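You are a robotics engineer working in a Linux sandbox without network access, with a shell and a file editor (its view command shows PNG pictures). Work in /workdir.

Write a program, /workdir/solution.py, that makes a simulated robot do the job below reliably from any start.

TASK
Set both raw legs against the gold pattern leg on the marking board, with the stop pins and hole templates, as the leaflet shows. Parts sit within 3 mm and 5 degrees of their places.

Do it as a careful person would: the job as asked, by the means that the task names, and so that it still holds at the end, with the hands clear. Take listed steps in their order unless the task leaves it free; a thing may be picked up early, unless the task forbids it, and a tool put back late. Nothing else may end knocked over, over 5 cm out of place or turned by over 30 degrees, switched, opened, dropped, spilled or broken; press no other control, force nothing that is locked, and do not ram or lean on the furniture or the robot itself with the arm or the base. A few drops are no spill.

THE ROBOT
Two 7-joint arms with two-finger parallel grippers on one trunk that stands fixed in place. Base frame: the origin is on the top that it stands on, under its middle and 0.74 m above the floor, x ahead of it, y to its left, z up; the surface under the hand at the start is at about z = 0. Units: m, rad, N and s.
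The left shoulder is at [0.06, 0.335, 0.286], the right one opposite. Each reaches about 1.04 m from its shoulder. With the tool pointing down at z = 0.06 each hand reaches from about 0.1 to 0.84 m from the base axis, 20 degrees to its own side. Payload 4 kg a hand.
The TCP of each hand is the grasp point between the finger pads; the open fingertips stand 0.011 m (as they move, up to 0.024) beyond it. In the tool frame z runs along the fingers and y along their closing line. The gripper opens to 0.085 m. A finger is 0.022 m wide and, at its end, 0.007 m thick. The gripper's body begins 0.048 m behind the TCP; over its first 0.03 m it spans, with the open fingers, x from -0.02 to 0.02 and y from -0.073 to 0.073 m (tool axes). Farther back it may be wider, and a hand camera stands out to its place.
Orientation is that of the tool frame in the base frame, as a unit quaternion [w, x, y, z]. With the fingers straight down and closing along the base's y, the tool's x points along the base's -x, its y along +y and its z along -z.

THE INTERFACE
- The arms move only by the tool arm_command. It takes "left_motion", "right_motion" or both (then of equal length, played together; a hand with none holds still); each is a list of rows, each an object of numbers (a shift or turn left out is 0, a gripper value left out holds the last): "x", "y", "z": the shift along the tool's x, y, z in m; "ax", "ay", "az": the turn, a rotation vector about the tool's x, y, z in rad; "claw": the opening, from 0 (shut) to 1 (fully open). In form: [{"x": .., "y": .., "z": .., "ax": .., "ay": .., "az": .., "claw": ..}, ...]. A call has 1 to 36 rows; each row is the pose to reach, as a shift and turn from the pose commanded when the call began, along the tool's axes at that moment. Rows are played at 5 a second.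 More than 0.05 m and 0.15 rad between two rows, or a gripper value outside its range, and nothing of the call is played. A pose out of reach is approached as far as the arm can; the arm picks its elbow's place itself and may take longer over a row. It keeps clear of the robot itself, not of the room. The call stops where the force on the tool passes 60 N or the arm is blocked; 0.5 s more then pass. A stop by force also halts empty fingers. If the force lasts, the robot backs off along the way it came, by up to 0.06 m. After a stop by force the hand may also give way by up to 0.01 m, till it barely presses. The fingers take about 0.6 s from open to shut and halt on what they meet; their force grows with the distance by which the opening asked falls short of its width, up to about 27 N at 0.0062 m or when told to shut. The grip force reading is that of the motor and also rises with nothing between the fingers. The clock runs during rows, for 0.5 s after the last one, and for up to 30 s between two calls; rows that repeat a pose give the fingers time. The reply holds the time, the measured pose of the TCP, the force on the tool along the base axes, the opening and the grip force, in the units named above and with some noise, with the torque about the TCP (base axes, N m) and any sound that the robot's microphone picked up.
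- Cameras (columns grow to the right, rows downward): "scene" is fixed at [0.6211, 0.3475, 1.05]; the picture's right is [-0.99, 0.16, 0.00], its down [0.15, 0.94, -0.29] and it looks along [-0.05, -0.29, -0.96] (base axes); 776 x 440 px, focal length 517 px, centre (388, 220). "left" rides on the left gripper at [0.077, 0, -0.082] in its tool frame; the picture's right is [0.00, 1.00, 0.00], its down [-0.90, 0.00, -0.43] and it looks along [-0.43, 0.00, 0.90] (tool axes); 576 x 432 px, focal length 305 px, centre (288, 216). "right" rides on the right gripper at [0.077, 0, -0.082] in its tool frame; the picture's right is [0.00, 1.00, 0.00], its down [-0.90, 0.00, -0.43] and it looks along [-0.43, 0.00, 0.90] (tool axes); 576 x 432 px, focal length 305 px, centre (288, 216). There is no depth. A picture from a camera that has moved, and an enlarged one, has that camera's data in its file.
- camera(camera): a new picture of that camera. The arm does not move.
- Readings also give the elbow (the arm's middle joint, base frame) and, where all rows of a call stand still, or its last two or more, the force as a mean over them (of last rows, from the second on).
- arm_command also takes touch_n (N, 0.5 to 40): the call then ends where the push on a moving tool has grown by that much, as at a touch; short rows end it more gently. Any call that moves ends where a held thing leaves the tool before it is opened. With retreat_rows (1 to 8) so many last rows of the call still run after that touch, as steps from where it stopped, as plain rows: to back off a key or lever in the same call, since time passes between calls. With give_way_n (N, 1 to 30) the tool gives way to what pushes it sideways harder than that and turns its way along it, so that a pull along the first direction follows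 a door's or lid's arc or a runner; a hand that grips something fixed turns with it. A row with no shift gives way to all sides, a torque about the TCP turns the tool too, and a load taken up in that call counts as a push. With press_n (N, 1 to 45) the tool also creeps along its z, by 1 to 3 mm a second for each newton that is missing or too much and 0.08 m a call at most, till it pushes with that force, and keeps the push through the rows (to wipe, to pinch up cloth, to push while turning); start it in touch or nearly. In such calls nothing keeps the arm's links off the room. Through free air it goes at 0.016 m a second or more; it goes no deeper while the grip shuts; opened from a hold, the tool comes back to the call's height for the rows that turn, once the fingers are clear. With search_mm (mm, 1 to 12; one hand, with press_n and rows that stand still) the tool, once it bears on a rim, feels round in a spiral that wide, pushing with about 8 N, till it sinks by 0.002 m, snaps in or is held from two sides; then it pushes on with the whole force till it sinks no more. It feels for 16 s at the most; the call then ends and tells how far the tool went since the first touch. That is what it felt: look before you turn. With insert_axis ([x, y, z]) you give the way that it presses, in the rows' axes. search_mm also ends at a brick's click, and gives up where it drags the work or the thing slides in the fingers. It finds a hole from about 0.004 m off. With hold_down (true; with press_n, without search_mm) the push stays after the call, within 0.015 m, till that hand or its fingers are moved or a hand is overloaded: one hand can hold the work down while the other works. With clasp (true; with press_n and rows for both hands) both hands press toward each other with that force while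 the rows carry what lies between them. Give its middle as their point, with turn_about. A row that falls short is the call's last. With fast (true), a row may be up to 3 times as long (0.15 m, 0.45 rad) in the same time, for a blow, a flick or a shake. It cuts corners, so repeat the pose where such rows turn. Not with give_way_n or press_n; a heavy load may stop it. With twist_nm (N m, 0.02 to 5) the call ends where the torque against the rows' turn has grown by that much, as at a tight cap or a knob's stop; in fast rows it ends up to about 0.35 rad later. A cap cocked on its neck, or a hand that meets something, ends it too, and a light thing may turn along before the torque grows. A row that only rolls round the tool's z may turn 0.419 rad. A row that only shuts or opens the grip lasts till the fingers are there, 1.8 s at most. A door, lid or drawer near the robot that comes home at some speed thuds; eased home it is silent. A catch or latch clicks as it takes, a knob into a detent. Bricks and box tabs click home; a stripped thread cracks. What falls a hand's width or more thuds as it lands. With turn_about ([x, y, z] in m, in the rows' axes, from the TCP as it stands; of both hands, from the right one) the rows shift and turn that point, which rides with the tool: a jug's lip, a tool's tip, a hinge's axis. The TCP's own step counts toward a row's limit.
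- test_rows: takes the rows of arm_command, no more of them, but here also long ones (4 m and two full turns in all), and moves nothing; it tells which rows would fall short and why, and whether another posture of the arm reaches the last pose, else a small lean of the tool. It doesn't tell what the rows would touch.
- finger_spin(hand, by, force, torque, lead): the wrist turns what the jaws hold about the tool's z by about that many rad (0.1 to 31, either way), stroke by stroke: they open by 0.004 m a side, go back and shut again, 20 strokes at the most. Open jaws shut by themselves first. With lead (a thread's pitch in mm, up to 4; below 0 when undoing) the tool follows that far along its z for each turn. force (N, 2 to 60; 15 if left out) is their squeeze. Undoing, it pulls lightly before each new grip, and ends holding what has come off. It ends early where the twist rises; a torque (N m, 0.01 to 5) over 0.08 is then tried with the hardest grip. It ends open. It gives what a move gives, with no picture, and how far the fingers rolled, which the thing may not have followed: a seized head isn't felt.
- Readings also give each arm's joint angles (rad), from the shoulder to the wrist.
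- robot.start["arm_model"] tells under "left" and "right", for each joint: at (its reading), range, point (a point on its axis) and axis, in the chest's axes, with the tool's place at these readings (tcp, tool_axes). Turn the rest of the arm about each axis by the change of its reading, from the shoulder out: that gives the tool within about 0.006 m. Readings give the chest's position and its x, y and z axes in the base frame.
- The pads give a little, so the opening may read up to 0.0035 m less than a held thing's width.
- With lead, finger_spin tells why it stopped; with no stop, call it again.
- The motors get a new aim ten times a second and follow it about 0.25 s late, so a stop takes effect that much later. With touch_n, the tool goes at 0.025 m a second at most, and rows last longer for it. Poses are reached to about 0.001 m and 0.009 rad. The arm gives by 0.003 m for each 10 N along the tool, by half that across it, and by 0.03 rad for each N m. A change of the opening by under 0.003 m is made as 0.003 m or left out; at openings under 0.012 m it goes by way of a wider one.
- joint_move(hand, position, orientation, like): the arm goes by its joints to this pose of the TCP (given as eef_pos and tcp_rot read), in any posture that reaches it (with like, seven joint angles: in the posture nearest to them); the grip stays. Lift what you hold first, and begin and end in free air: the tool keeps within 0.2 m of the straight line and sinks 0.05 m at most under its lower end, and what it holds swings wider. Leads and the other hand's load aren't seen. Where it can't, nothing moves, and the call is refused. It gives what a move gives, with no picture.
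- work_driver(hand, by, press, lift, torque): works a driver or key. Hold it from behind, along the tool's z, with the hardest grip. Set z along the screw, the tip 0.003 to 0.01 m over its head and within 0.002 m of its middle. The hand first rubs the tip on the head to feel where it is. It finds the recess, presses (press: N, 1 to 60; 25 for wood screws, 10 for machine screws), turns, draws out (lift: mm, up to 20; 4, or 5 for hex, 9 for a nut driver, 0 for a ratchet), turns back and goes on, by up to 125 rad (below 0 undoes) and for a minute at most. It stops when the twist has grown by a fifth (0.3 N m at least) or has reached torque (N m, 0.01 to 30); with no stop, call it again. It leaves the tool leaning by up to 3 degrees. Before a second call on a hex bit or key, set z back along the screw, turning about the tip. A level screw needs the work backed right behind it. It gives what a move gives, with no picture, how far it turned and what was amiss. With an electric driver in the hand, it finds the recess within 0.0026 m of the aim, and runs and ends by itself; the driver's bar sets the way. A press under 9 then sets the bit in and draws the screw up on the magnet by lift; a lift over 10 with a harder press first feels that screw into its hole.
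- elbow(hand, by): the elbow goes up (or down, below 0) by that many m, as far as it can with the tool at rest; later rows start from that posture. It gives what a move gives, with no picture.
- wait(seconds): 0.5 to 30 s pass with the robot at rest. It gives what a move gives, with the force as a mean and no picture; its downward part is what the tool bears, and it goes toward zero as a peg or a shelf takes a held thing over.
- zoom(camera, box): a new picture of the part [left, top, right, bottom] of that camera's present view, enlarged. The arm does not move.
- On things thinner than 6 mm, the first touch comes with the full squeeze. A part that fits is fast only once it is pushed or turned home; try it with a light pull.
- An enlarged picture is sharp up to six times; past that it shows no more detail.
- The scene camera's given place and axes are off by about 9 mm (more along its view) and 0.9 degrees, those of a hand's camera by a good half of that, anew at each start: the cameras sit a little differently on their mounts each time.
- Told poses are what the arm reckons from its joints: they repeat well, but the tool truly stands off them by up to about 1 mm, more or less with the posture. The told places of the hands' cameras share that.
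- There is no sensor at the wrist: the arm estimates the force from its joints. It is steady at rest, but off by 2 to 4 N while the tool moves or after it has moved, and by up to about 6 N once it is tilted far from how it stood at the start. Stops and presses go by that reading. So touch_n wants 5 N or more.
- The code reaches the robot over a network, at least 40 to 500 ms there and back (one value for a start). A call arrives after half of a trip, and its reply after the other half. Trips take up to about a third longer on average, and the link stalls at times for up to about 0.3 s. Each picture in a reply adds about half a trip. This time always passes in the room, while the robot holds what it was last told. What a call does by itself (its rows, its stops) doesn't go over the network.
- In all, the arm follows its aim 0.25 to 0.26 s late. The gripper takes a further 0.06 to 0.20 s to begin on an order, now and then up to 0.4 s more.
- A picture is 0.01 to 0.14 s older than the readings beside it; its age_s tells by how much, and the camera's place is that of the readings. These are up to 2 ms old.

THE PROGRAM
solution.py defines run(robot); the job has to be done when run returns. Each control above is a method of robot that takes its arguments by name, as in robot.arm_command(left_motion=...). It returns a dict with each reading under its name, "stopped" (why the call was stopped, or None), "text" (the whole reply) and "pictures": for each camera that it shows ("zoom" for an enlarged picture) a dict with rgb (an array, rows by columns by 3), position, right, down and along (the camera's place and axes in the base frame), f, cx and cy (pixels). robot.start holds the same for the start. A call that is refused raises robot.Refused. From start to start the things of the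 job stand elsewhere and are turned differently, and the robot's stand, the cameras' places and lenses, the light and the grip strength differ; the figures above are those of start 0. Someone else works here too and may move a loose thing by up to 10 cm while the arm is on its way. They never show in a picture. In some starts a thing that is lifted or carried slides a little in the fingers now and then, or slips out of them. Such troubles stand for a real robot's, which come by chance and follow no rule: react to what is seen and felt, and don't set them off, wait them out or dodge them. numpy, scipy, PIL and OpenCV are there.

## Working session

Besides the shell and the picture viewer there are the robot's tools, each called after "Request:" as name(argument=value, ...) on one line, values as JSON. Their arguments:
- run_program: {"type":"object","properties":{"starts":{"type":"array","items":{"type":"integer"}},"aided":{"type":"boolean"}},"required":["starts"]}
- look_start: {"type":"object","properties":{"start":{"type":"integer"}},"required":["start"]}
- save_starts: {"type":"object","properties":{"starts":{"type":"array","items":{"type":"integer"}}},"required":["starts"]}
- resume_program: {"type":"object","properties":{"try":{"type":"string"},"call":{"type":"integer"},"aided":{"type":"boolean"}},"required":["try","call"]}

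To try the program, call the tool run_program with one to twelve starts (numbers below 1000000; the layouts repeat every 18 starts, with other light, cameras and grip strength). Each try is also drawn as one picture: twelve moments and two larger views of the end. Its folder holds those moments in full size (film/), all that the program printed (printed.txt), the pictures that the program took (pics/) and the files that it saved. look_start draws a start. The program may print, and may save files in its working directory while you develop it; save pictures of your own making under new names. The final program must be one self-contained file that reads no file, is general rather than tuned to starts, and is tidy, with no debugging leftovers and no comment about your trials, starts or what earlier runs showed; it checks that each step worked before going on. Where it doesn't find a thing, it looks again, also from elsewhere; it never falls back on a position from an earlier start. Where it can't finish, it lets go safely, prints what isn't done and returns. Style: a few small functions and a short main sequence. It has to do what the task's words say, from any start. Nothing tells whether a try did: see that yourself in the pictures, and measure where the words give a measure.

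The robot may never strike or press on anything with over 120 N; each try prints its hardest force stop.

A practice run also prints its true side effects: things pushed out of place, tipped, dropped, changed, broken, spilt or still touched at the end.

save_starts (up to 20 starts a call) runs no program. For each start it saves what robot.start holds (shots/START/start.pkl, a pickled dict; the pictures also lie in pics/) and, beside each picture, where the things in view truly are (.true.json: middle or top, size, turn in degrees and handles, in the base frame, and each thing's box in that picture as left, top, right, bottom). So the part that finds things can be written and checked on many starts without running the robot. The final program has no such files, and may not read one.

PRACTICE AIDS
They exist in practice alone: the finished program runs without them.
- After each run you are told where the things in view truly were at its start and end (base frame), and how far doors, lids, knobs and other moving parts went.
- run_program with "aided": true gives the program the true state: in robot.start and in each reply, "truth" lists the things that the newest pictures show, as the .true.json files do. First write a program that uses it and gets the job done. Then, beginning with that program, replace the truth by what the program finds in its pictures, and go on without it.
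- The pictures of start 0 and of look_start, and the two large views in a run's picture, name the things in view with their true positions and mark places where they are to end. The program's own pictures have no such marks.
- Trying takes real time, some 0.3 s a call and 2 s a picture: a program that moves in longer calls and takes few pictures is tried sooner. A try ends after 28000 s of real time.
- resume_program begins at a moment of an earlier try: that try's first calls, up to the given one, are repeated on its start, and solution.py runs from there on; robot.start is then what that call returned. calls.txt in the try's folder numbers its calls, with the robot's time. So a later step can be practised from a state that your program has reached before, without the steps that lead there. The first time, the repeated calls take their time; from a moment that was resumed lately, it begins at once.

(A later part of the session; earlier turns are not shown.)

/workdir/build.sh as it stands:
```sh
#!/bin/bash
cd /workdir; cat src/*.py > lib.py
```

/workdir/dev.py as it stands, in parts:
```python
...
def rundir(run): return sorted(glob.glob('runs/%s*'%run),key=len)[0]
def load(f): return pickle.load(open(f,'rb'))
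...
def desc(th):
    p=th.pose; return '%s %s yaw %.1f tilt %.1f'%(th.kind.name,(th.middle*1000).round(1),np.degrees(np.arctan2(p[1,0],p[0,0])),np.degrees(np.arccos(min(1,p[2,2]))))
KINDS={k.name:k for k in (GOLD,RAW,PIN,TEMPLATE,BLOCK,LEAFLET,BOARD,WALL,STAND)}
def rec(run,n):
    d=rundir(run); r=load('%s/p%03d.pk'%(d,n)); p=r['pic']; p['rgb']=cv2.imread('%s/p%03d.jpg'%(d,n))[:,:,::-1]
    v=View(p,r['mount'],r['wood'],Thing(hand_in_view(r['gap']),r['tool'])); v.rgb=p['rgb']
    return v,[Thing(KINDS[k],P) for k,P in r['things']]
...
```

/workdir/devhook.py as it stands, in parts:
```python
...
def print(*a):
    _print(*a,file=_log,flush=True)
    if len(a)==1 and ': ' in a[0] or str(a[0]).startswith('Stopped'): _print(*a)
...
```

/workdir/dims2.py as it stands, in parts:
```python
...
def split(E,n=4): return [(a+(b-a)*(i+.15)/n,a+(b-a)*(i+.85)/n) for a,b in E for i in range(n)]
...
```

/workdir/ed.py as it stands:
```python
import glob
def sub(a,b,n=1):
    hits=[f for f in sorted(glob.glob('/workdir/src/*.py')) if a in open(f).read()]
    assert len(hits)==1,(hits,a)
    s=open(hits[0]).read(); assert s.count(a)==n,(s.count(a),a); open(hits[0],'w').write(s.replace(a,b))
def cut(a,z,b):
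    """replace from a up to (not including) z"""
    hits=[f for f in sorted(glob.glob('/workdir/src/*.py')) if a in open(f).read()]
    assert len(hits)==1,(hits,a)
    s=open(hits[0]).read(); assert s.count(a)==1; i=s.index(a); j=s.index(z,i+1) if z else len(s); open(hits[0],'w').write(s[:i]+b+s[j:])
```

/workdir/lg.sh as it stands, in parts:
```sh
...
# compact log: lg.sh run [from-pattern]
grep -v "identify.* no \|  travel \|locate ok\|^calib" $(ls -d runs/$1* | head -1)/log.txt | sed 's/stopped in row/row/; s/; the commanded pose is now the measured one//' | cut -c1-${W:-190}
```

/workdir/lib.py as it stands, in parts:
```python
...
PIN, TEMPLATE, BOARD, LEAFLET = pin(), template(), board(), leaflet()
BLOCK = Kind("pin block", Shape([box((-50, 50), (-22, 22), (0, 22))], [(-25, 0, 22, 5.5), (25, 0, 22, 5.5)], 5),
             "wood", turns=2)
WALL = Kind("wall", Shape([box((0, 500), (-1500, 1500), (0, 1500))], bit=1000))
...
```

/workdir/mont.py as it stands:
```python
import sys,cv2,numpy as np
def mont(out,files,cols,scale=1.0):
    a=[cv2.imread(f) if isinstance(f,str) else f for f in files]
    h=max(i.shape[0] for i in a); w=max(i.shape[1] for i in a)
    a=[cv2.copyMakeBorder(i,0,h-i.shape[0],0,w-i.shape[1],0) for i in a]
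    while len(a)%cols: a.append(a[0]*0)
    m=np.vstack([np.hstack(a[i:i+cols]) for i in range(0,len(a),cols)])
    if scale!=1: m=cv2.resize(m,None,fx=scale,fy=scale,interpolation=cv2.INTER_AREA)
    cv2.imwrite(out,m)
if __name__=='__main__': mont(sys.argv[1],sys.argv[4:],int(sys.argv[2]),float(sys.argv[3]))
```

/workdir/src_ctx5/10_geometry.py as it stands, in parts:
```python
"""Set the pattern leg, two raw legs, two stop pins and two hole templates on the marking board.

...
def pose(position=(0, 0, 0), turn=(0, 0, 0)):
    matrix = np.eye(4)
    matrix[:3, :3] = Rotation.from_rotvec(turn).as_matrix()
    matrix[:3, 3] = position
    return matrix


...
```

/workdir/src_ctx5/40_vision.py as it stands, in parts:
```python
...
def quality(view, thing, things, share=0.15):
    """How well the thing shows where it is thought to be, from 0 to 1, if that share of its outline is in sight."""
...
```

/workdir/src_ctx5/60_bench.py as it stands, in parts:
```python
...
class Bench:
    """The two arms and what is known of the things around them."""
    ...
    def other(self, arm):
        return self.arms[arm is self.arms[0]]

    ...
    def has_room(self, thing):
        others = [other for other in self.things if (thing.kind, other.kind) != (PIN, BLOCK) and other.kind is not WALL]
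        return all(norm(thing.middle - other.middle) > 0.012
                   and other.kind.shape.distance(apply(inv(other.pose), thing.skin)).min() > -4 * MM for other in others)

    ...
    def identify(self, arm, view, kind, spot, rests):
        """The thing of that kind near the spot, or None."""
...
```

View /workdir/v/a.png

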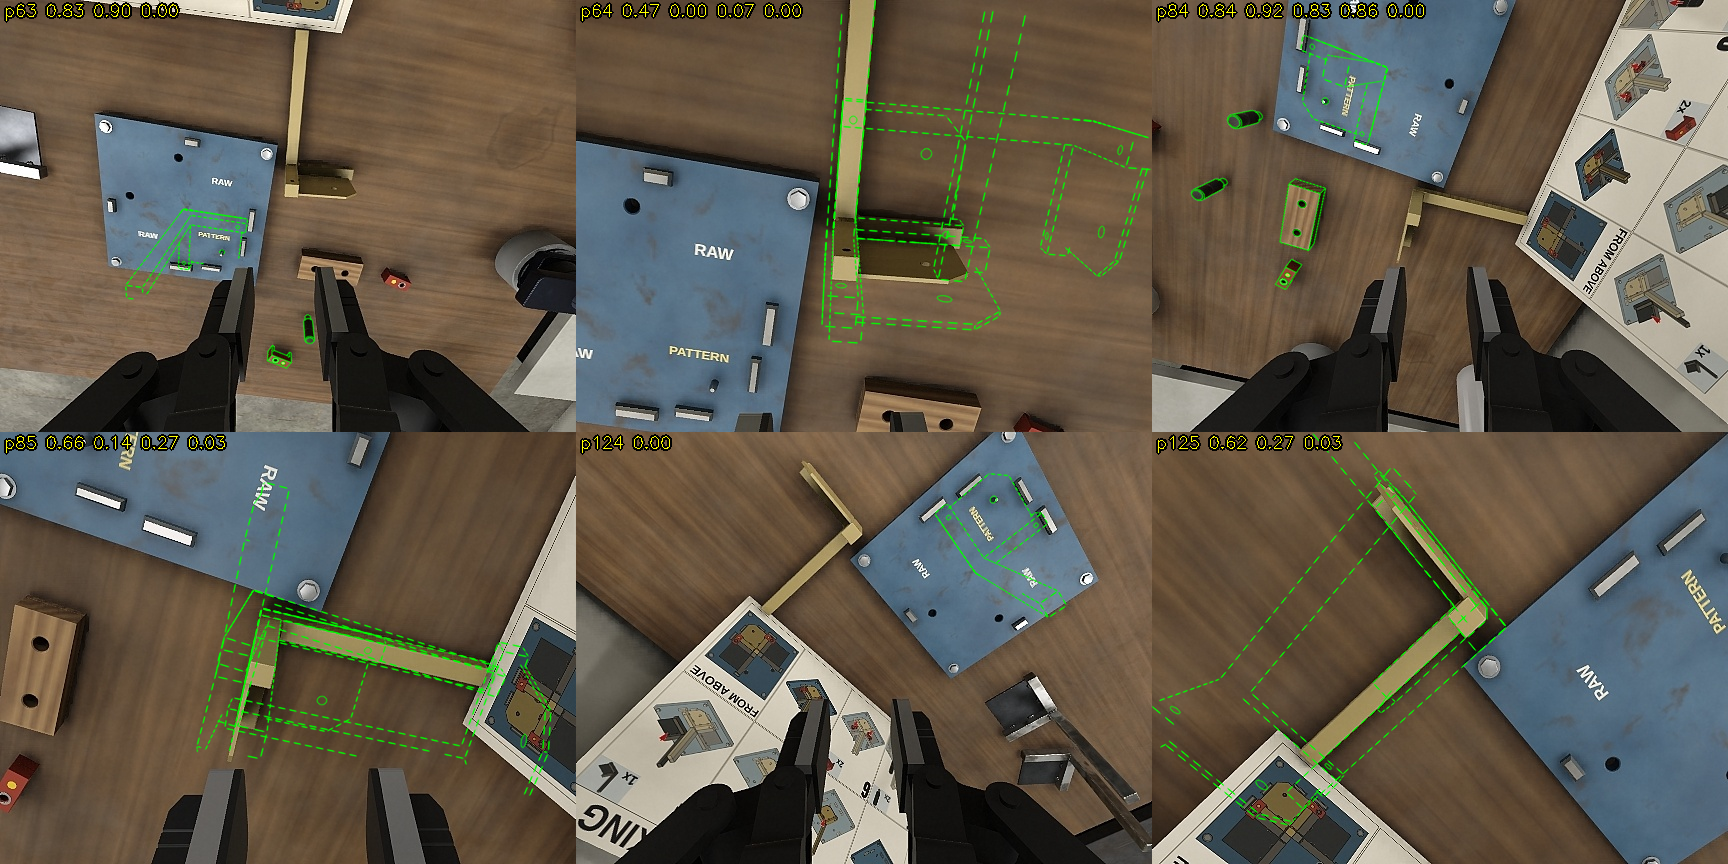

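```bash
cd /workdir && cat > ti.py <<'E'
# replay recorded identify calls:  ti.py run[,run] [name filter] [only=fallen]
from dev import *
import re,sys
def truth_of(run,n,kind):
    T=load('%s/p%03d.pk'%(rundir(run),n))['truth']; T=T.get('things',[]) if isinstance(T,dict) else T
    return [t for t in T or [] if t['name']==kind.name and 'centre' in t]
class A:
    def close_up(s,*a): return s.v
tot={}
for run in sys.argv[1].split(','):
  for l in open(rundir(run)+'/log.txt'):
    m=re.match(r'\s+identify (.*?) \[(.*?)\] p(\d+)/(\d+) (OK|no)',l)
    if not m or sys.argv[2] not in m[1] or m[1]=='marking board': continue
    kind=KINDS[m[1]]; spot=np.array(m[2].split(),float)/1000; n=int(m[4])
    T=truth_of(run,n,kind); T=sorted(T,key=lambda t:norm(np.subtract(t['centre'],spot)[:2]))
    v,th=rec(run,n)
    T=[t for t in T if all(norm(o.middle-t['centre'])>0.01 for o in th) and norm(np.subtract(t['centre'],spot)[:2])<kind.shape.radius*1.1]
    if len(sys.argv)>3 and not (T and T[0]['tilt']>20): continue
    b=Bench.__new__(Bench); b.things=th; b.board=next(t for t in th if t.kind is BOARD); b.thorough=n>45
    a=A(); a.v=v; t0=time.time()
    r=b.identify(a,v,kind,spot,kind.rests if spot[2]<0.029 or kind is not PIN else [pose((0,0,0.008))])
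    e=norm(r.middle-T[0]['centre'])*1000 if r and T else None
    res='none/none' if not r and not T else 'MISS' if not r else 'FALSE' if e is None or e>9 else 'true'
    tot[res]=tot.get(res,0)+1
    print(run,n,kind.name,res,'was',m[5],'FALSE' if 'FALSE' in l else '',desc(r) if r else '', 'q %.2f'%quality(v,r,th,0.5) if r else '','tilt',T and T[0]['tilt'],'t %.1f'%(time.time()-t0),flush=True)
print(tot)
E
python3 - <<'E'
from ed import *
sub('''        others = [other for other in self.things if (thing.kind, other.kind) != (PIN, BLOCK) and other.kind is not WALL]
''','''        others = [other for other in self.things
                  if (thing.kind, other.kind) != (PIN, BLOCK) and other.kind not in (WALL, LEAFLET)]
''')
E
./build.sh; export OMP_NUM_THREADS=1; (python3 ti.py 021_start0 leg > v/t1.txt &  python3 ti.py 019_start12,021_start5,021_start12,021_start15,019_start0,019_start6,019_start9 leg > v/t2.txt; wait); cat v/t1.txt v/t2.txt
```

```text
021_start0 13 gold pattern leg true was OK  gold pattern leg [ 348.8 -120.    88.9] yaw 76.0 tilt 0.0 q 0.76 tilt 0 t 1.6
021_start0 14 raw leg true was OK  raw leg [806.2 -60.9  88.9] yaw 177.9 tilt 0.0 q 0.73 tilt 0 t 1.7
021_start0 24 raw leg none/none was no    tilt [] t 1.7
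021_start0 25 raw leg MISS was no    tilt 0 t 1.6
021_start0 44 raw leg FALSE was OK FALSE raw leg [ 805.2 -100.7   47.8] yaw 99.5 tilt 90.0 q 0.62 tilt [] t 1.8
021_start0 57 gold pattern leg true was OK  gold pattern leg [311.6 -45.5  88.9] yaw 79.9 tilt 0.0 q 0.64 tilt 0 t 2.4
021_start0 64 gold pattern leg true was OK FALSE gold pattern leg [ 380.4 -167.2   47.8] yaw -90.6 tilt 90.0 q 0.83 tilt 90 t 2.4
021_start0 69 gold pattern leg true was no  gold pattern leg [ 380.6 -168.2   47.8] yaw 120.3 tilt 90.0 q 0.77 tilt 90 t 2.3
021_start0 71 gold pattern leg true was OK FALSE gold pattern leg [ 380.5 -167.9   47.8] yaw 39.3 tilt 90.0 q 0.83 tilt 90 t 2.4
021_start0 78 gold pattern leg true was OK FALSE gold pattern leg [ 380.5 -167.8   47.8] yaw -30.9 tilt 90.0 q 0.79 tilt 90 t 2.3
021_start0 85 gold pattern leg true was OK FALSE gold pattern leg [ 380.4 -167.9   47.8] yaw 84.0 tilt 90.0 q 0.86 tilt 90 t 2.3
021_start0 90 gold pattern leg true was no  gold pattern leg [ 380.5 -167.5   47.8] yaw -119.8 tilt 90.0 q 0.69 tilt 90 t 2.3
021_start0 92 gold pattern leg true was OK FALSE gold pattern leg [ 380.4 -167.7   47.8] yaw 52.4 tilt 90.0 q 0.82 tilt 90 t 2.3
021_start0 99 gold pattern leg true was no  gold pattern leg [ 378.9 -168.9   47.8] yaw -129.9 tilt 90.0 q 0.76 tilt 90 t 2.4
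021_start0 101 gold pattern leg true was no  gold pattern leg [ 380.4 -167.7   47.8] yaw 89.2 tilt 90.0 q 0.83 tilt 90 t 2.3
021_start0 103 gold pattern leg true was no  gold pattern leg [ 380.6 -167.6   47.8] yaw -168.8 tilt 90.0 q 0.81 tilt 90 t 2.3
021_start0 105 gold pattern leg true was no  gold pattern leg [ 381.3 -167.8   47.8] yaw 175.5 tilt 90.0 q 0.69 tilt 90 t 2.2
021_start0 107 gold pattern leg true was OK FALSE gold pattern leg [ 378.1 -169.1   47.8] yaw 89.0 tilt 90.0 q 0.78 tilt 90 t 2.2
021_start0 110 gold pattern leg true was OK FALSE gold pattern leg [ 379.5 -167.6   47.8] yaw 140.0 tilt 90.0 q 0.73 tilt 90 t 2.2
021_start0 114 gold pattern leg true was OK FALSE gold pattern leg [ 370.5 -158.3   47.8] yaw -67.0 tilt 90.0 q 0.81 tilt 90 t 2.4
021_start0 119 gold pattern leg true was no  gold pattern leg [ 370.1 -168.3   47.8] yaw -6.3 tilt 90.0 q 0.80 tilt 90 t 2.1
021_start0 121 gold pattern leg true was no  gold pattern leg [ 369.6 -168.1   47.8] yaw -98.0 tilt 90.0 q 0.80 tilt 90 t 2.2
021_start0 123 gold pattern leg true was no  gold pattern leg [ 369.5 -168.3   47.8] yaw 114.2 tilt 90.0 q 0.81 tilt 90 t 2.1
021_start0 125 gold pattern leg true was OK FALSE gold pattern leg [ 371.6 -166.9   47.8] yaw -159.6 tilt 90.0 q 0.87 tilt 90 t 2.3
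021_start0 132 gold pattern leg true was no  gold pattern leg [ 369.7 -168.    47.8] yaw 174.4 tilt 90.0 q 0.48 tilt 90 t 2.2
021_start0 134 gold pattern leg true was no  gold pattern leg [ 369.7 -168.1   47.8] yaw -75.8 tilt 90.0 q 0.68 tilt 90 t 2.3
021_start0 136 gold pattern leg true was no  gold pattern leg [ 370.8 -167.3   47.8] yaw 17.9 tilt 90.0 q 0.83 tilt 90 t 2.3
021_start0 138 gold pattern leg true was no  gold pattern leg [ 371.8 -166.9   47.8] yaw 72.2 tilt 90.0 q 0.81 tilt 90 t 2.3
021_start0 140 gold pattern leg true was OK FALSE gold pattern leg [ 370.2 -166.9   47.8] yaw 76.8 tilt 90.0 q 0.85 tilt 90 t 2.3
021_start0 147 gold pattern leg true was no  gold pattern leg [ 371.2 -167.1   47.8] yaw -102.9 tilt 90.0 q 0.84 tilt 90 t 2.2
021_start0 149 gold pattern leg true was OK FALSE gold pattern leg [ 370.9 -167.    47.8] yaw 55.1 tilt 90.0 q 0.84 tilt 90 t 2.3
021_start0 156 gold pattern leg true was OK FALSE gold pattern leg [ 371.2 -166.8   47.8] yaw -159.2 tilt 90.0 q 0.71 tilt 90 t 2.3
{'true': 29, 'none/none': 1, 'MISS': 1, 'FALSE': 1}
019_start12 13 gold pattern leg MISS was no    tilt 0 t 1.6
019_start12 14 raw leg MISS was no    tilt 0 t 1.5
019_start12 19 gold pattern leg true was OK  gold pattern leg [ 418.5 -197.8   88.9] yaw -140.4 tilt 0.0 q 0.71 tilt 0 t 1.7
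019_start12 20 raw leg MISS was no    tilt 0 t 1.5
019_start12 40 raw leg true was OK  raw leg [306.5 430.5  88.9] yaw 14.5 tilt 0.0 q 0.79 tilt 0 t 1.7
019_start12 41 raw leg true was OK  raw leg [479.7 200.1  88.9] yaw -110.7 tilt 0.0 q 0.73 tilt 0 t 1.8
019_start12 81 raw leg true was OK FALSE raw leg [490.4 354.   47.7] yaw -95.0 tilt 88.6 q 0.83 tilt 90 t 2.0
019_start12 90 raw leg none/none was no    tilt [] t 2.0
019_start12 91 raw leg true was OK FALSE raw leg [489.8 353.7  47.8] yaw -108.2 tilt 90.0 q 0.89 tilt 90 t 2.1
019_start12 100 raw leg none/none was no    tilt [] t 2.1
019_start12 101 raw leg true was OK FALSE raw leg [490.  353.6  47.8] yaw -113.3 tilt 90.0 q 0.87 tilt 90 t 2.1
019_start12 110 raw leg none/none was no    tilt [] t 2.0
019_start12 111 raw leg true was OK FALSE raw leg [489.8 353.7  47.8] yaw -114.5 tilt 90.0 q 0.88 tilt 90 t 2.1
019_start12 120 raw leg none/none was no    tilt [] t 2.0
019_start12 121 raw leg true was OK FALSE raw leg [489.8 353.6  47.8] yaw -96.0 tilt 90.0 q 0.88 tilt 90 t 2.1
019_start12 130 raw leg none/none was no    tilt [] t 2.0
019_start12 131 raw leg true was OK FALSE raw leg [490.  353.7  47.8] yaw -107.6 tilt 90.0 q 0.88 tilt 90 t 2.1
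019_start12 140 raw leg none/none was no    tilt [] t 2.0
019_start12 141 raw leg true was OK FALSE raw leg [489.7 353.8  47.8] yaw -96.3 tilt 90.0 q 0.88 tilt 90 t 2.1
019_start12 150 raw leg none/none was no    tilt [] t 2.0
019_start12 151 raw leg true was OK FALSE raw leg [489.6 353.8  47.8] yaw -87.3 tilt 90.0 q 0.87 tilt 90 t 2.1
019_start12 160 raw leg none/none was no    tilt [] t 2.0
019_start12 161 raw leg true was OK FALSE raw leg [490.  353.7  47.8] yaw -94.2 tilt 90.0 q 0.88 tilt 90 t 2.1
019_start12 170 raw leg none/none was no    tilt [] t 2.0
019_start12 171 raw leg true was OK FALSE raw leg [489.5 354.   47.8] yaw -97.0 tilt 90.0 q 0.87 tilt 90 t 2.1
019_start12 180 raw leg none/none was no    tilt [] t 2.0
019_start12 181 raw leg true was OK FALSE raw leg [489.9 353.6  47.8] yaw -107.7 tilt 90.0 q 0.89 tilt 90 t 2.2
019_start12 190 raw leg none/none was no    tilt [] t 2.0
019_start12 191 raw leg true was OK FALSE raw leg [489.9 353.7  47.8] yaw -102.9 tilt 90.0 q 0.88 tilt 90 t 2.1
021_start5 13 gold pattern leg MISS was no    tilt 0 t 1.5
021_start5 14 raw leg MISS was no    tilt 0 t 1.5
021_start5 15 raw leg MISS was no    tilt 0 t 1.4
021_start5 25 gold pattern leg MISS was no    tilt 0 t 1.5
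021_start5 26 raw leg true was OK  raw leg [ 887.  -169.8   88.9] yaw -132.0 tilt 0.0 q 0.71 tilt 0 t 1.6
021_start5 27 raw leg MISS was no    tilt 0 t 1.6
021_start5 36 gold pattern leg true was OK  gold pattern leg [ 279.5 -122.3   88.9] yaw -22.1 tilt 0.0 q 0.55 tilt 0 t 1.8
021_start5 37 raw leg none/none was no    tilt [] t 1.6
021_start5 48 raw leg true was OK  raw leg [761.9  17.4  88.9] yaw -83.5 tilt 0.0 q 0.75 tilt 0 t 2.2
021_start5 88 raw leg true was OK  raw leg [ 884.9 -168.4   88.9] yaw -132.8 tilt 0.0 q 0.69 tilt 0 t 2.1
021_start5 100 raw leg true was OK  raw leg [ 874.1 -258.3   88.9] yaw -130.3 tilt 0.0 q 0.74 tilt 0 t 2.2
021_start5 110 raw leg none/none was no    tilt [] t 2.2
021_start5 111 raw leg MISS was no    tilt 0 t 2.0
021_start5 113 raw leg FALSE was no  raw leg [559.6  15.3 140.5] yaw -1.4 tilt 8.2 q 0.57 tilt [] t 2.3
021_start5 114 raw leg true was OK  raw leg [ 867.6 -263.1   88.9] yaw -130.1 tilt 0.0 q 0.71 tilt 0 t 2.2
021_start5 128 raw leg true was OK  raw leg [591.  209.8  88.9] yaw -74.2 tilt 0.0 q 0.76 tilt 0 t 2.1
021_start12 13 gold pattern leg MISS was no    tilt 0 t 1.6
021_start12 14 raw leg MISS was no    tilt 0 t 1.6
021_start12 18 gold pattern leg true was OK  gold pattern leg [ 417.9 -198.3   88.9] yaw -140.4 tilt 0.0 q 0.71 tilt 0 t 1.7
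021_start12 19 raw leg MISS was no    tilt 0 t 1.7
021_start12 36 raw leg true was OK  raw leg [306.4 430.1  88.9] yaw 14.4 tilt 0.0 q 0.81 tilt 0 t 1.8
021_start12 37 raw leg true was OK  raw leg [480.2 199.8  88.9] yaw -110.6 tilt 0.0 q 0.75 tilt 0 t 1.8
021_start12 67 raw leg none/none was no    tilt [] t 2.2
021_start12 68 raw leg true was OK  raw leg [480.9 198.6  88.9] yaw -110.7 tilt 0.0 q 0.80 tilt 0 t 2.1
021_start12 129 raw leg true was OK  raw leg [361.4 399.6  88.9] yaw -16.0 tilt 0.0 q 0.68 tilt 0 t 2.2
021_start15 13 gold pattern leg true was OK  gold pattern leg [ 396.4 -443.8   88.9] yaw 100.2 tilt 0.0 q 0.75 tilt 0 t 1.7
021_start15 14 raw leg none/none was no    tilt [] t 1.6
021_start15 15 raw leg none/none was no    tilt [] t 1.6
021_start15 23 raw leg none/none was no    tilt [] t 1.6
021_start15 24 raw leg none/none was no    tilt [] t 1.7
021_start15 37 raw leg true was OK  raw leg [340.1  22.3  88.9] yaw 77.2 tilt 0.0 q 0.69 tilt 0 t 1.8
021_start15 38 raw leg true was OK  raw leg [417.1 194.7  88.9] yaw 72.4 tilt 0.0 q 0.76 tilt 0 t 2.0
019_start0 13 gold pattern leg true was OK  gold pattern leg [ 348.9 -120.    88.9] yaw 75.9 tilt 0.0 q 0.79 tilt 0 t 1.7
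019_start0 14 raw leg true was OK  raw leg [805.6 -61.   88.9] yaw 177.9 tilt 0.0 q 0.75 tilt 0 t 1.8
019_start0 24 raw leg none/none was no    tilt [] t 1.7
019_start0 25 raw leg MISS was no    tilt 0 t 1.7
019_start0 44 raw leg FALSE was no  raw leg [ 805.3 -100.4   47.8] yaw 119.8 tilt 90.0 q 0.61 tilt [] t 1.8
019_start0 45 raw leg FALSE was OK  raw leg [ 956.6 -105.7   88.9] yaw -127.2 tilt 0.0 q 0.55 tilt 0 t 2.0
019_start6 13 gold pattern leg true was OK  gold pattern leg [ 433.6 -349.5   88.9] yaw -18.6 tilt 0.0 q 0.78 tilt 0 t 1.7
019_start6 21 raw leg MISS was no    tilt 0 t 1.5
019_start6 34 raw leg true was OK  raw leg [178.   59.5  88.9] yaw 13.9 tilt 0.0 q 0.71 tilt 0 t 1.9
019_start6 35 raw leg true was OK  raw leg [391.2 143.   88.9] yaw 38.3 tilt 0.0 q 0.59 tilt 0 t 2.0
019_start6 50 gold pattern leg true was no  gold pattern leg [ 393.2 -244.5   63.8] yaw -116.4 tilt 90.0 q 0.84 tilt 90 t 2.2
019_start6 52 gold pattern leg true was OK  gold pattern leg [ 393.5 -245.4   63.8] yaw 169.8 tilt 90.0 q 0.89 tilt 90 t 2.5
019_start6 66 gold pattern leg true was OK  gold pattern leg [  23.2 -525.3   88.9] yaw -15.0 tilt 0.0 q 0.72 tilt 0 t 2.4
019_start6 88 raw leg FALSE was OK  raw leg [231.9  -3.3 104.9] yaw 67.4 tilt 0.0 q 0.45 tilt 5 t 2.2
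019_start6 98 raw leg MISS was OK    tilt 5 t 2.2
019_start9 13 gold pattern leg true was OK  gold pattern leg [ 444.9 -242.    88.9] yaw 170.1 tilt 0.0 q 0.69 tilt 0 t 1.7
019_start9 31 raw leg true was OK  raw leg [302.7 220.6  88.9] yaw -94.5 tilt 0.0 q 0.77 tilt 0 t 1.8
019_start9 32 raw leg true was OK  raw leg [497.4 330.1  88.9] yaw -63.7 tilt 0.0 q 0.62 tilt 0 t 2.0
019_start9 60 raw leg none/none was no    tilt [] t 2.3
019_start9 61 raw leg MISS was no    tilt 12 t 2.1
019_start9 62 raw leg none/none was no    tilt [] t 2.1
019_start9 63 raw leg none/none was no    tilt [] t 2.1
019_start9 64 raw leg none/none was no    tilt [] t 2.2
019_start9 66 raw leg true was OK  raw leg [274.3 163.1 100.1] yaw 129.4 tilt 11.9 q 0.72 tilt 12 t 2.3
{'MISS': 16, 'true': 42, 'none/none': 23, 'FALSE': 4}
```

```bash
cd /workdir && grep -h "SHORT" runs/019_*/log.txt runs/021_*/log.txt | cut -c1-260 | head -70; grep -c SHORT runs/019_*/log.txt runs/021_*/log.txt
```

```text
      SHORT #581 [0.007 0.006] j [0.442, 0.71, -0.119, 1.754, -0.314, 0.693, 1.805] model [-0.52  0.71  0.    1.76 -0.43  0.7   1.91] time: 1025.1 left_eef_pos: [0.4282, 0.0214, 0.0646] left_tcp_rot: [-0.117, -0.496, 0.857, -0.073] left_force: [-2.3, -0.7, 12.
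      SHORT #583 [0.006 0.009] j [0.428, 0.665, -0.113, 1.744, -0.295, 0.747, 1.796] model [-0.5   0.65  0.    1.74 -0.4   0.79  1.87] time: 1029.7 left_eef_pos: [0.4321, 0.0296, 0.0874] left_tcp_rot: [-0.113, -0.495, 0.859, -0.072] left_force: [0.9, 0.0, -1.3
      SHORT #600 [0.017 0.007] j [1.48, 1.031, 0.375, 1.105, -0.637, 1.168, -1.148] model [-1.32  1.03  0.    1.12 -0.3   1.03 -1.33] time: 1056.4 left_eef_pos: [0.1394, -0.2887, 0.0474] left_tcp_rot: [0.008, 0.988, 0.084, -0.13] left_force: [1.7, 0.0, 1.2] le
      SHORT #660 [0.017 0.004] j [1.246, 1.018, -0.143, 1.108, -0.164, 1.045, -1.419] model [-1.32  1.03  0.    1.13 -0.31  1.03 -1.33] time: 1172.2 left_eef_pos: [0.1395, -0.2873, 0.0469] left_tcp_rot: [0.011, 0.987, 0.089, -0.131] left_force: [1.1, -0.2, -0.
      SHORT #719 [0.018 0.002] j [1.173, 1.028, -0.314, 1.117, 0.007, 1.031, -1.525] model [-1.32  1.03  0.    1.13 -0.31  1.02 -1.34] time: 1282.5 left_eef_pos: [0.1386, -0.2859, 0.0484] left_tcp_rot: [0.013, 0.987, 0.09, -0.13] left_force: [0.4, -1.3, -0.5] 
      SHORT #818 [0.018 0.004] j [1.613, 1.073, 0.682, 1.145, -0.904, 1.26, -1.019] model [-1.32  1.03  0.    1.13 -0.31  1.02 -1.34] time: 1464.9 left_eef_pos: [0.1378, -0.2859, 0.0479] left_tcp_rot: [0.013, 0.987, 0.09, -0.13] left_force: [-1.0, -0.9, 1.3] l
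      SHORT #854 [0.017 0.007] j [1.48, 1.018, 0.37, 1.14, -0.644, 1.14, -1.141] model [-1.32  1.03  0.    1.13 -0.31  1.02 -1.34] time: 1522.6 left_eef_pos: [0.1382, -0.2859, 0.0472] left_tcp_rot: [0.014, 0.987, 0.089, -0.132] left_force: [0.0, -0.5, -1.0] le
      SHORT #918 [0.006 0.007] j [1.192, 1.023, -0.271, 1.096, -0.038, 1.052, -1.503] model [-1.32  1.01  0.    1.11 -0.3   1.06 -1.35] time: 1645.7 left_eef_pos: [0.1405, -0.2887, 0.0536] left_tcp_rot: [0.011, 0.987, 0.091, -0.131] left_force: [-0.4, 0.5, 2.0
      SHORT #919 [0.024 0.002] j [1.192, 1.023, -0.271, 1.098, -0.038, 1.052, -1.503] model [-1.32  1.03  0.    1.12 -0.31  1.03 -1.35] time: 1646.7 left_eef_pos: [0.1405, -0.2887, 0.0538] left_tcp_rot: [0.012, 0.987, 0.092, -0.131] left_force: [-0.6, 0.3, 1.7
      SHORT #980 [0.024 0.003] j [1.194, 1.019, -0.265, 1.105, -0.044, 1.045, -1.504] model [-1.32  1.03  0.    1.12 -0.31  1.03 -1.35] time: 1768.4 left_eef_pos: [0.1395, -0.2884, 0.0535] left_tcp_rot: [0.012, 0.987, 0.094, -0.131] left_force: [0.9, -0.4, 0.6
      SHORT #1017 [0.024 0.008] j [1.47, 1.011, 0.351, 1.124, -0.623, 1.145, -1.166] model [-1.32  1.03  0.    1.12 -0.31  1.03 -1.34] time: 1825.8 left_eef_pos: [0.1397, -0.2891, 0.0532] left_tcp_rot: [0.015, 0.987, 0.094, -0.131] left_force: [1.0, 0.0, 0.3] 
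      SHORT #1074 [0.016 0.008] j [1.475, 1.019, 0.363, 1.126, -0.637, 1.143, -1.15] model [-1.32  1.03  0.    1.12 -0.31  1.03 -1.35] time: 1920.9 left_eef_pos: [0.1396, -0.2891, 0.0491] left_tcp_rot: [0.015, 0.987, 0.09, -0.131] left_force: [1.8, -1.0, 0.1] 
      SHORT #1134 [0.024 0.006] j [1.197, 1.018, -0.25, 1.105, -0.061, 1.044, -1.485] model [-1.32  1.03  0.    1.12 -0.31  1.03 -1.35] time: 2037.7 left_eef_pos: [0.1404, -0.2886, 0.0531] left_tcp_rot: [0.014, 0.987, 0.091, -0.132] left_force: [1.5, -0.3, -0.
      SHORT #1196 [0.023 0.006] j [1.229, 1.014, -0.195, 1.101, -0.103, 1.049, -1.466] model [-1.32  1.03  0.    1.12 -0.31  1.03 -1.34] time: 2159.4 left_eef_pos: [0.1394, -0.2889, 0.0524] left_tcp_rot: [0.012, 0.988, 0.091, -0.127] left_force: [0.5, 0.1, 0.4
      SHORT #1257 [0.026 0.005] j [1.178, 1.021, -0.297, 1.105, -0.012, 1.045, -1.515] model [-1.32  1.03  0.    1.12 -0.31  1.03 -1.35] time: 2278.7 left_eef_pos: [0.1406, -0.2881, 0.0553] left_tcp_rot: [0.014, 0.987, 0.091, -0.131] left_force: [1.5, -2.1, -0
      SHORT #1320 [0.006 0.004] j [1.251, 1.007, -0.129, 1.105, -0.178, 1.056, -1.422] model [-1.32  1.01  0.    1.11 -0.3   1.06 -1.35] time: 2399.3 left_eef_pos: [0.1401, -0.2884, 0.0538] left_tcp_rot: [0.012, 0.987, 0.094, -0.132] left_force: [-0.2, 0.2, -0
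      SHORT #1321 [0.024 0.003] j [1.251, 1.005, -0.129, 1.105, -0.178, 1.056, -1.422] model [-1.32  1.03  0.    1.12 -0.31  1.03 -1.35] time: 2400.3 left_eef_pos: [0.1402, -0.2885, 0.054] left_tcp_rot: [0.012, 0.987, 0.093, -0.131] left_force: [0.0, 0.2, -0.2
      SHORT #384 [0.006 0.005] j [0.517, 0.888, -0.34, 1.599, -0.539, 0.634, 1.829] model [-0.72  0.86  0.    1.61 -0.89  0.76  2.08] time: 800.2 left_eef_pos: [0.3607, -0.1575, 0.0608] left_tcp_rot: [-0.247, -0.47, 0.835, -0.146] left_force: [-2.7, 3.5, 9.7] 
      SHORT #386 [0.006 0.01 ] j [0.492, 0.846, -0.332, 1.602, -0.52, 0.682, 1.813] model [-0.69  0.8   0.    1.61 -0.84  0.82  2.04] time: 804.6 left_eef_pos: [0.3686, -0.1434, 0.0795] left_tcp_rot: [-0.244, -0.471, 0.836, -0.143] left_force: [-1.5, -1.3, -2.
      SHORT #275 [0.021 0.026] j [-0.005, 1.122, -0.267, 0.756, -0.419, 0.754, 1.004] model [ 0.08  1.08  0.    0.76  0.72  0.81 -1.12] time: 459.6 left_eef_pos: [0.0599, 0.5801, 0.4359] left_tcp_rot: [-0.001, 0.706, 0.708, 0.001] left_force: [0.7, 0.7, -0.7] 
      SHORT #276 [0.016 0.024] j [0.305, 1.016, -0.265, 0.857, -0.398, 0.714, 0.956] model [ 0.4   1.02  0.    0.87  0.72  0.77 -1.1 ] time: 463.2 left_eef_pos: [0.0598, 0.5801, 0.4358] left_tcp_rot: [-0.001, 0.706, 0.708, 0.001] left_force: [0.7, 0.7, -0.7] l
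      SHORT #376 [0.027 0.04 ] j [0.374, 1.175, -0.103, 0.632, 0.89, 1.133, 1.738] model [ 0.4   1.13  0.    0.66 -0.8   1.09 -1.75] time: 649.1 left_eef_pos: [0.0603, 0.5796, 0.4359] left_tcp_rot: [0.002, 0.707, 0.707, 0.0] left_force: [2.4, 1.2, -0.6] left_m
      SHORT #377 [0.028 0.038] j [0.492, 0.955, -0.148, 1.014, 1.021, 0.784, 1.74] model [ 0.56  0.99  0.    1.01 -0.86  0.73 -1.81] time: 653.1 left_eef_pos: [0.0602, 0.5797, 0.4358] left_tcp_rot: [0.002, 0.707, 0.707, 0.0] left_force: [2.4, 1.2, -0.5] left_m
      SHORT #476 [0.007 0.003] j [0.492, 0.892, -0.007, 1.274, 0.047, 0.962, -0.791] model [ 0.5   0.9   0.    1.28 -0.04  0.94  0.79] time: 811.4 left_eef_pos: [0.06, 0.5798, 0.436] left_tcp_rot: [0.001, 0.709, 0.705, -0.001] left_force: [2.6, 0.1, -1.0] left
      SHORT #477 [0.008 0.003] j [0.496, 0.867, -0.005, 1.272, 0.047, 0.988, -0.792] model [ 0.5   0.86  0.    1.26 -0.04  1.01  0.79] time: 813.4 left_eef_pos: [0.0601, 0.5798, 0.436] left_tcp_rot: [0.001, 0.709, 0.705, -0.001] left_force: [2.6, 0.1, -1.1] le
      SHORT #485 [0.008 0.006] j [0.494, 0.885, -0.005, 1.293, 0.044, 0.944, -0.791] model [ 0.5   0.89  0.    1.3  -0.04  0.93  0.79] time: 821.9 left_eef_pos: [0.06, 0.5799, 0.436] left_tcp_rot: [0.001, 0.709, 0.705, -0.001] left_force: [2.7, 0.1, -1.1] left
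      SHORT #486 [0.007 0.011] j [0.49, 0.862, -0.012, 1.283, 0.04, 0.984, -0.778] model [ 0.5   0.85  0.    1.28 -0.04  0.99  0.79] time: 823.9 left_eef_pos: [0.0601, 0.5798, 0.436] left_tcp_rot: [0.001, 0.709, 0.705, -0.001] left_force: [2.6, 0.0, -1.1] left
runs/019_start0/log.txt:0
runs/019_start12/log.txt:0
runs/019_start6/log.txt:0
runs/019_start9/log.txt:0
runs/021_start0/log.txt:0
runs/021_start12/log.txt:17
runs/021_start15/log.txt:2
runs/021_start5/log.txt:8
```

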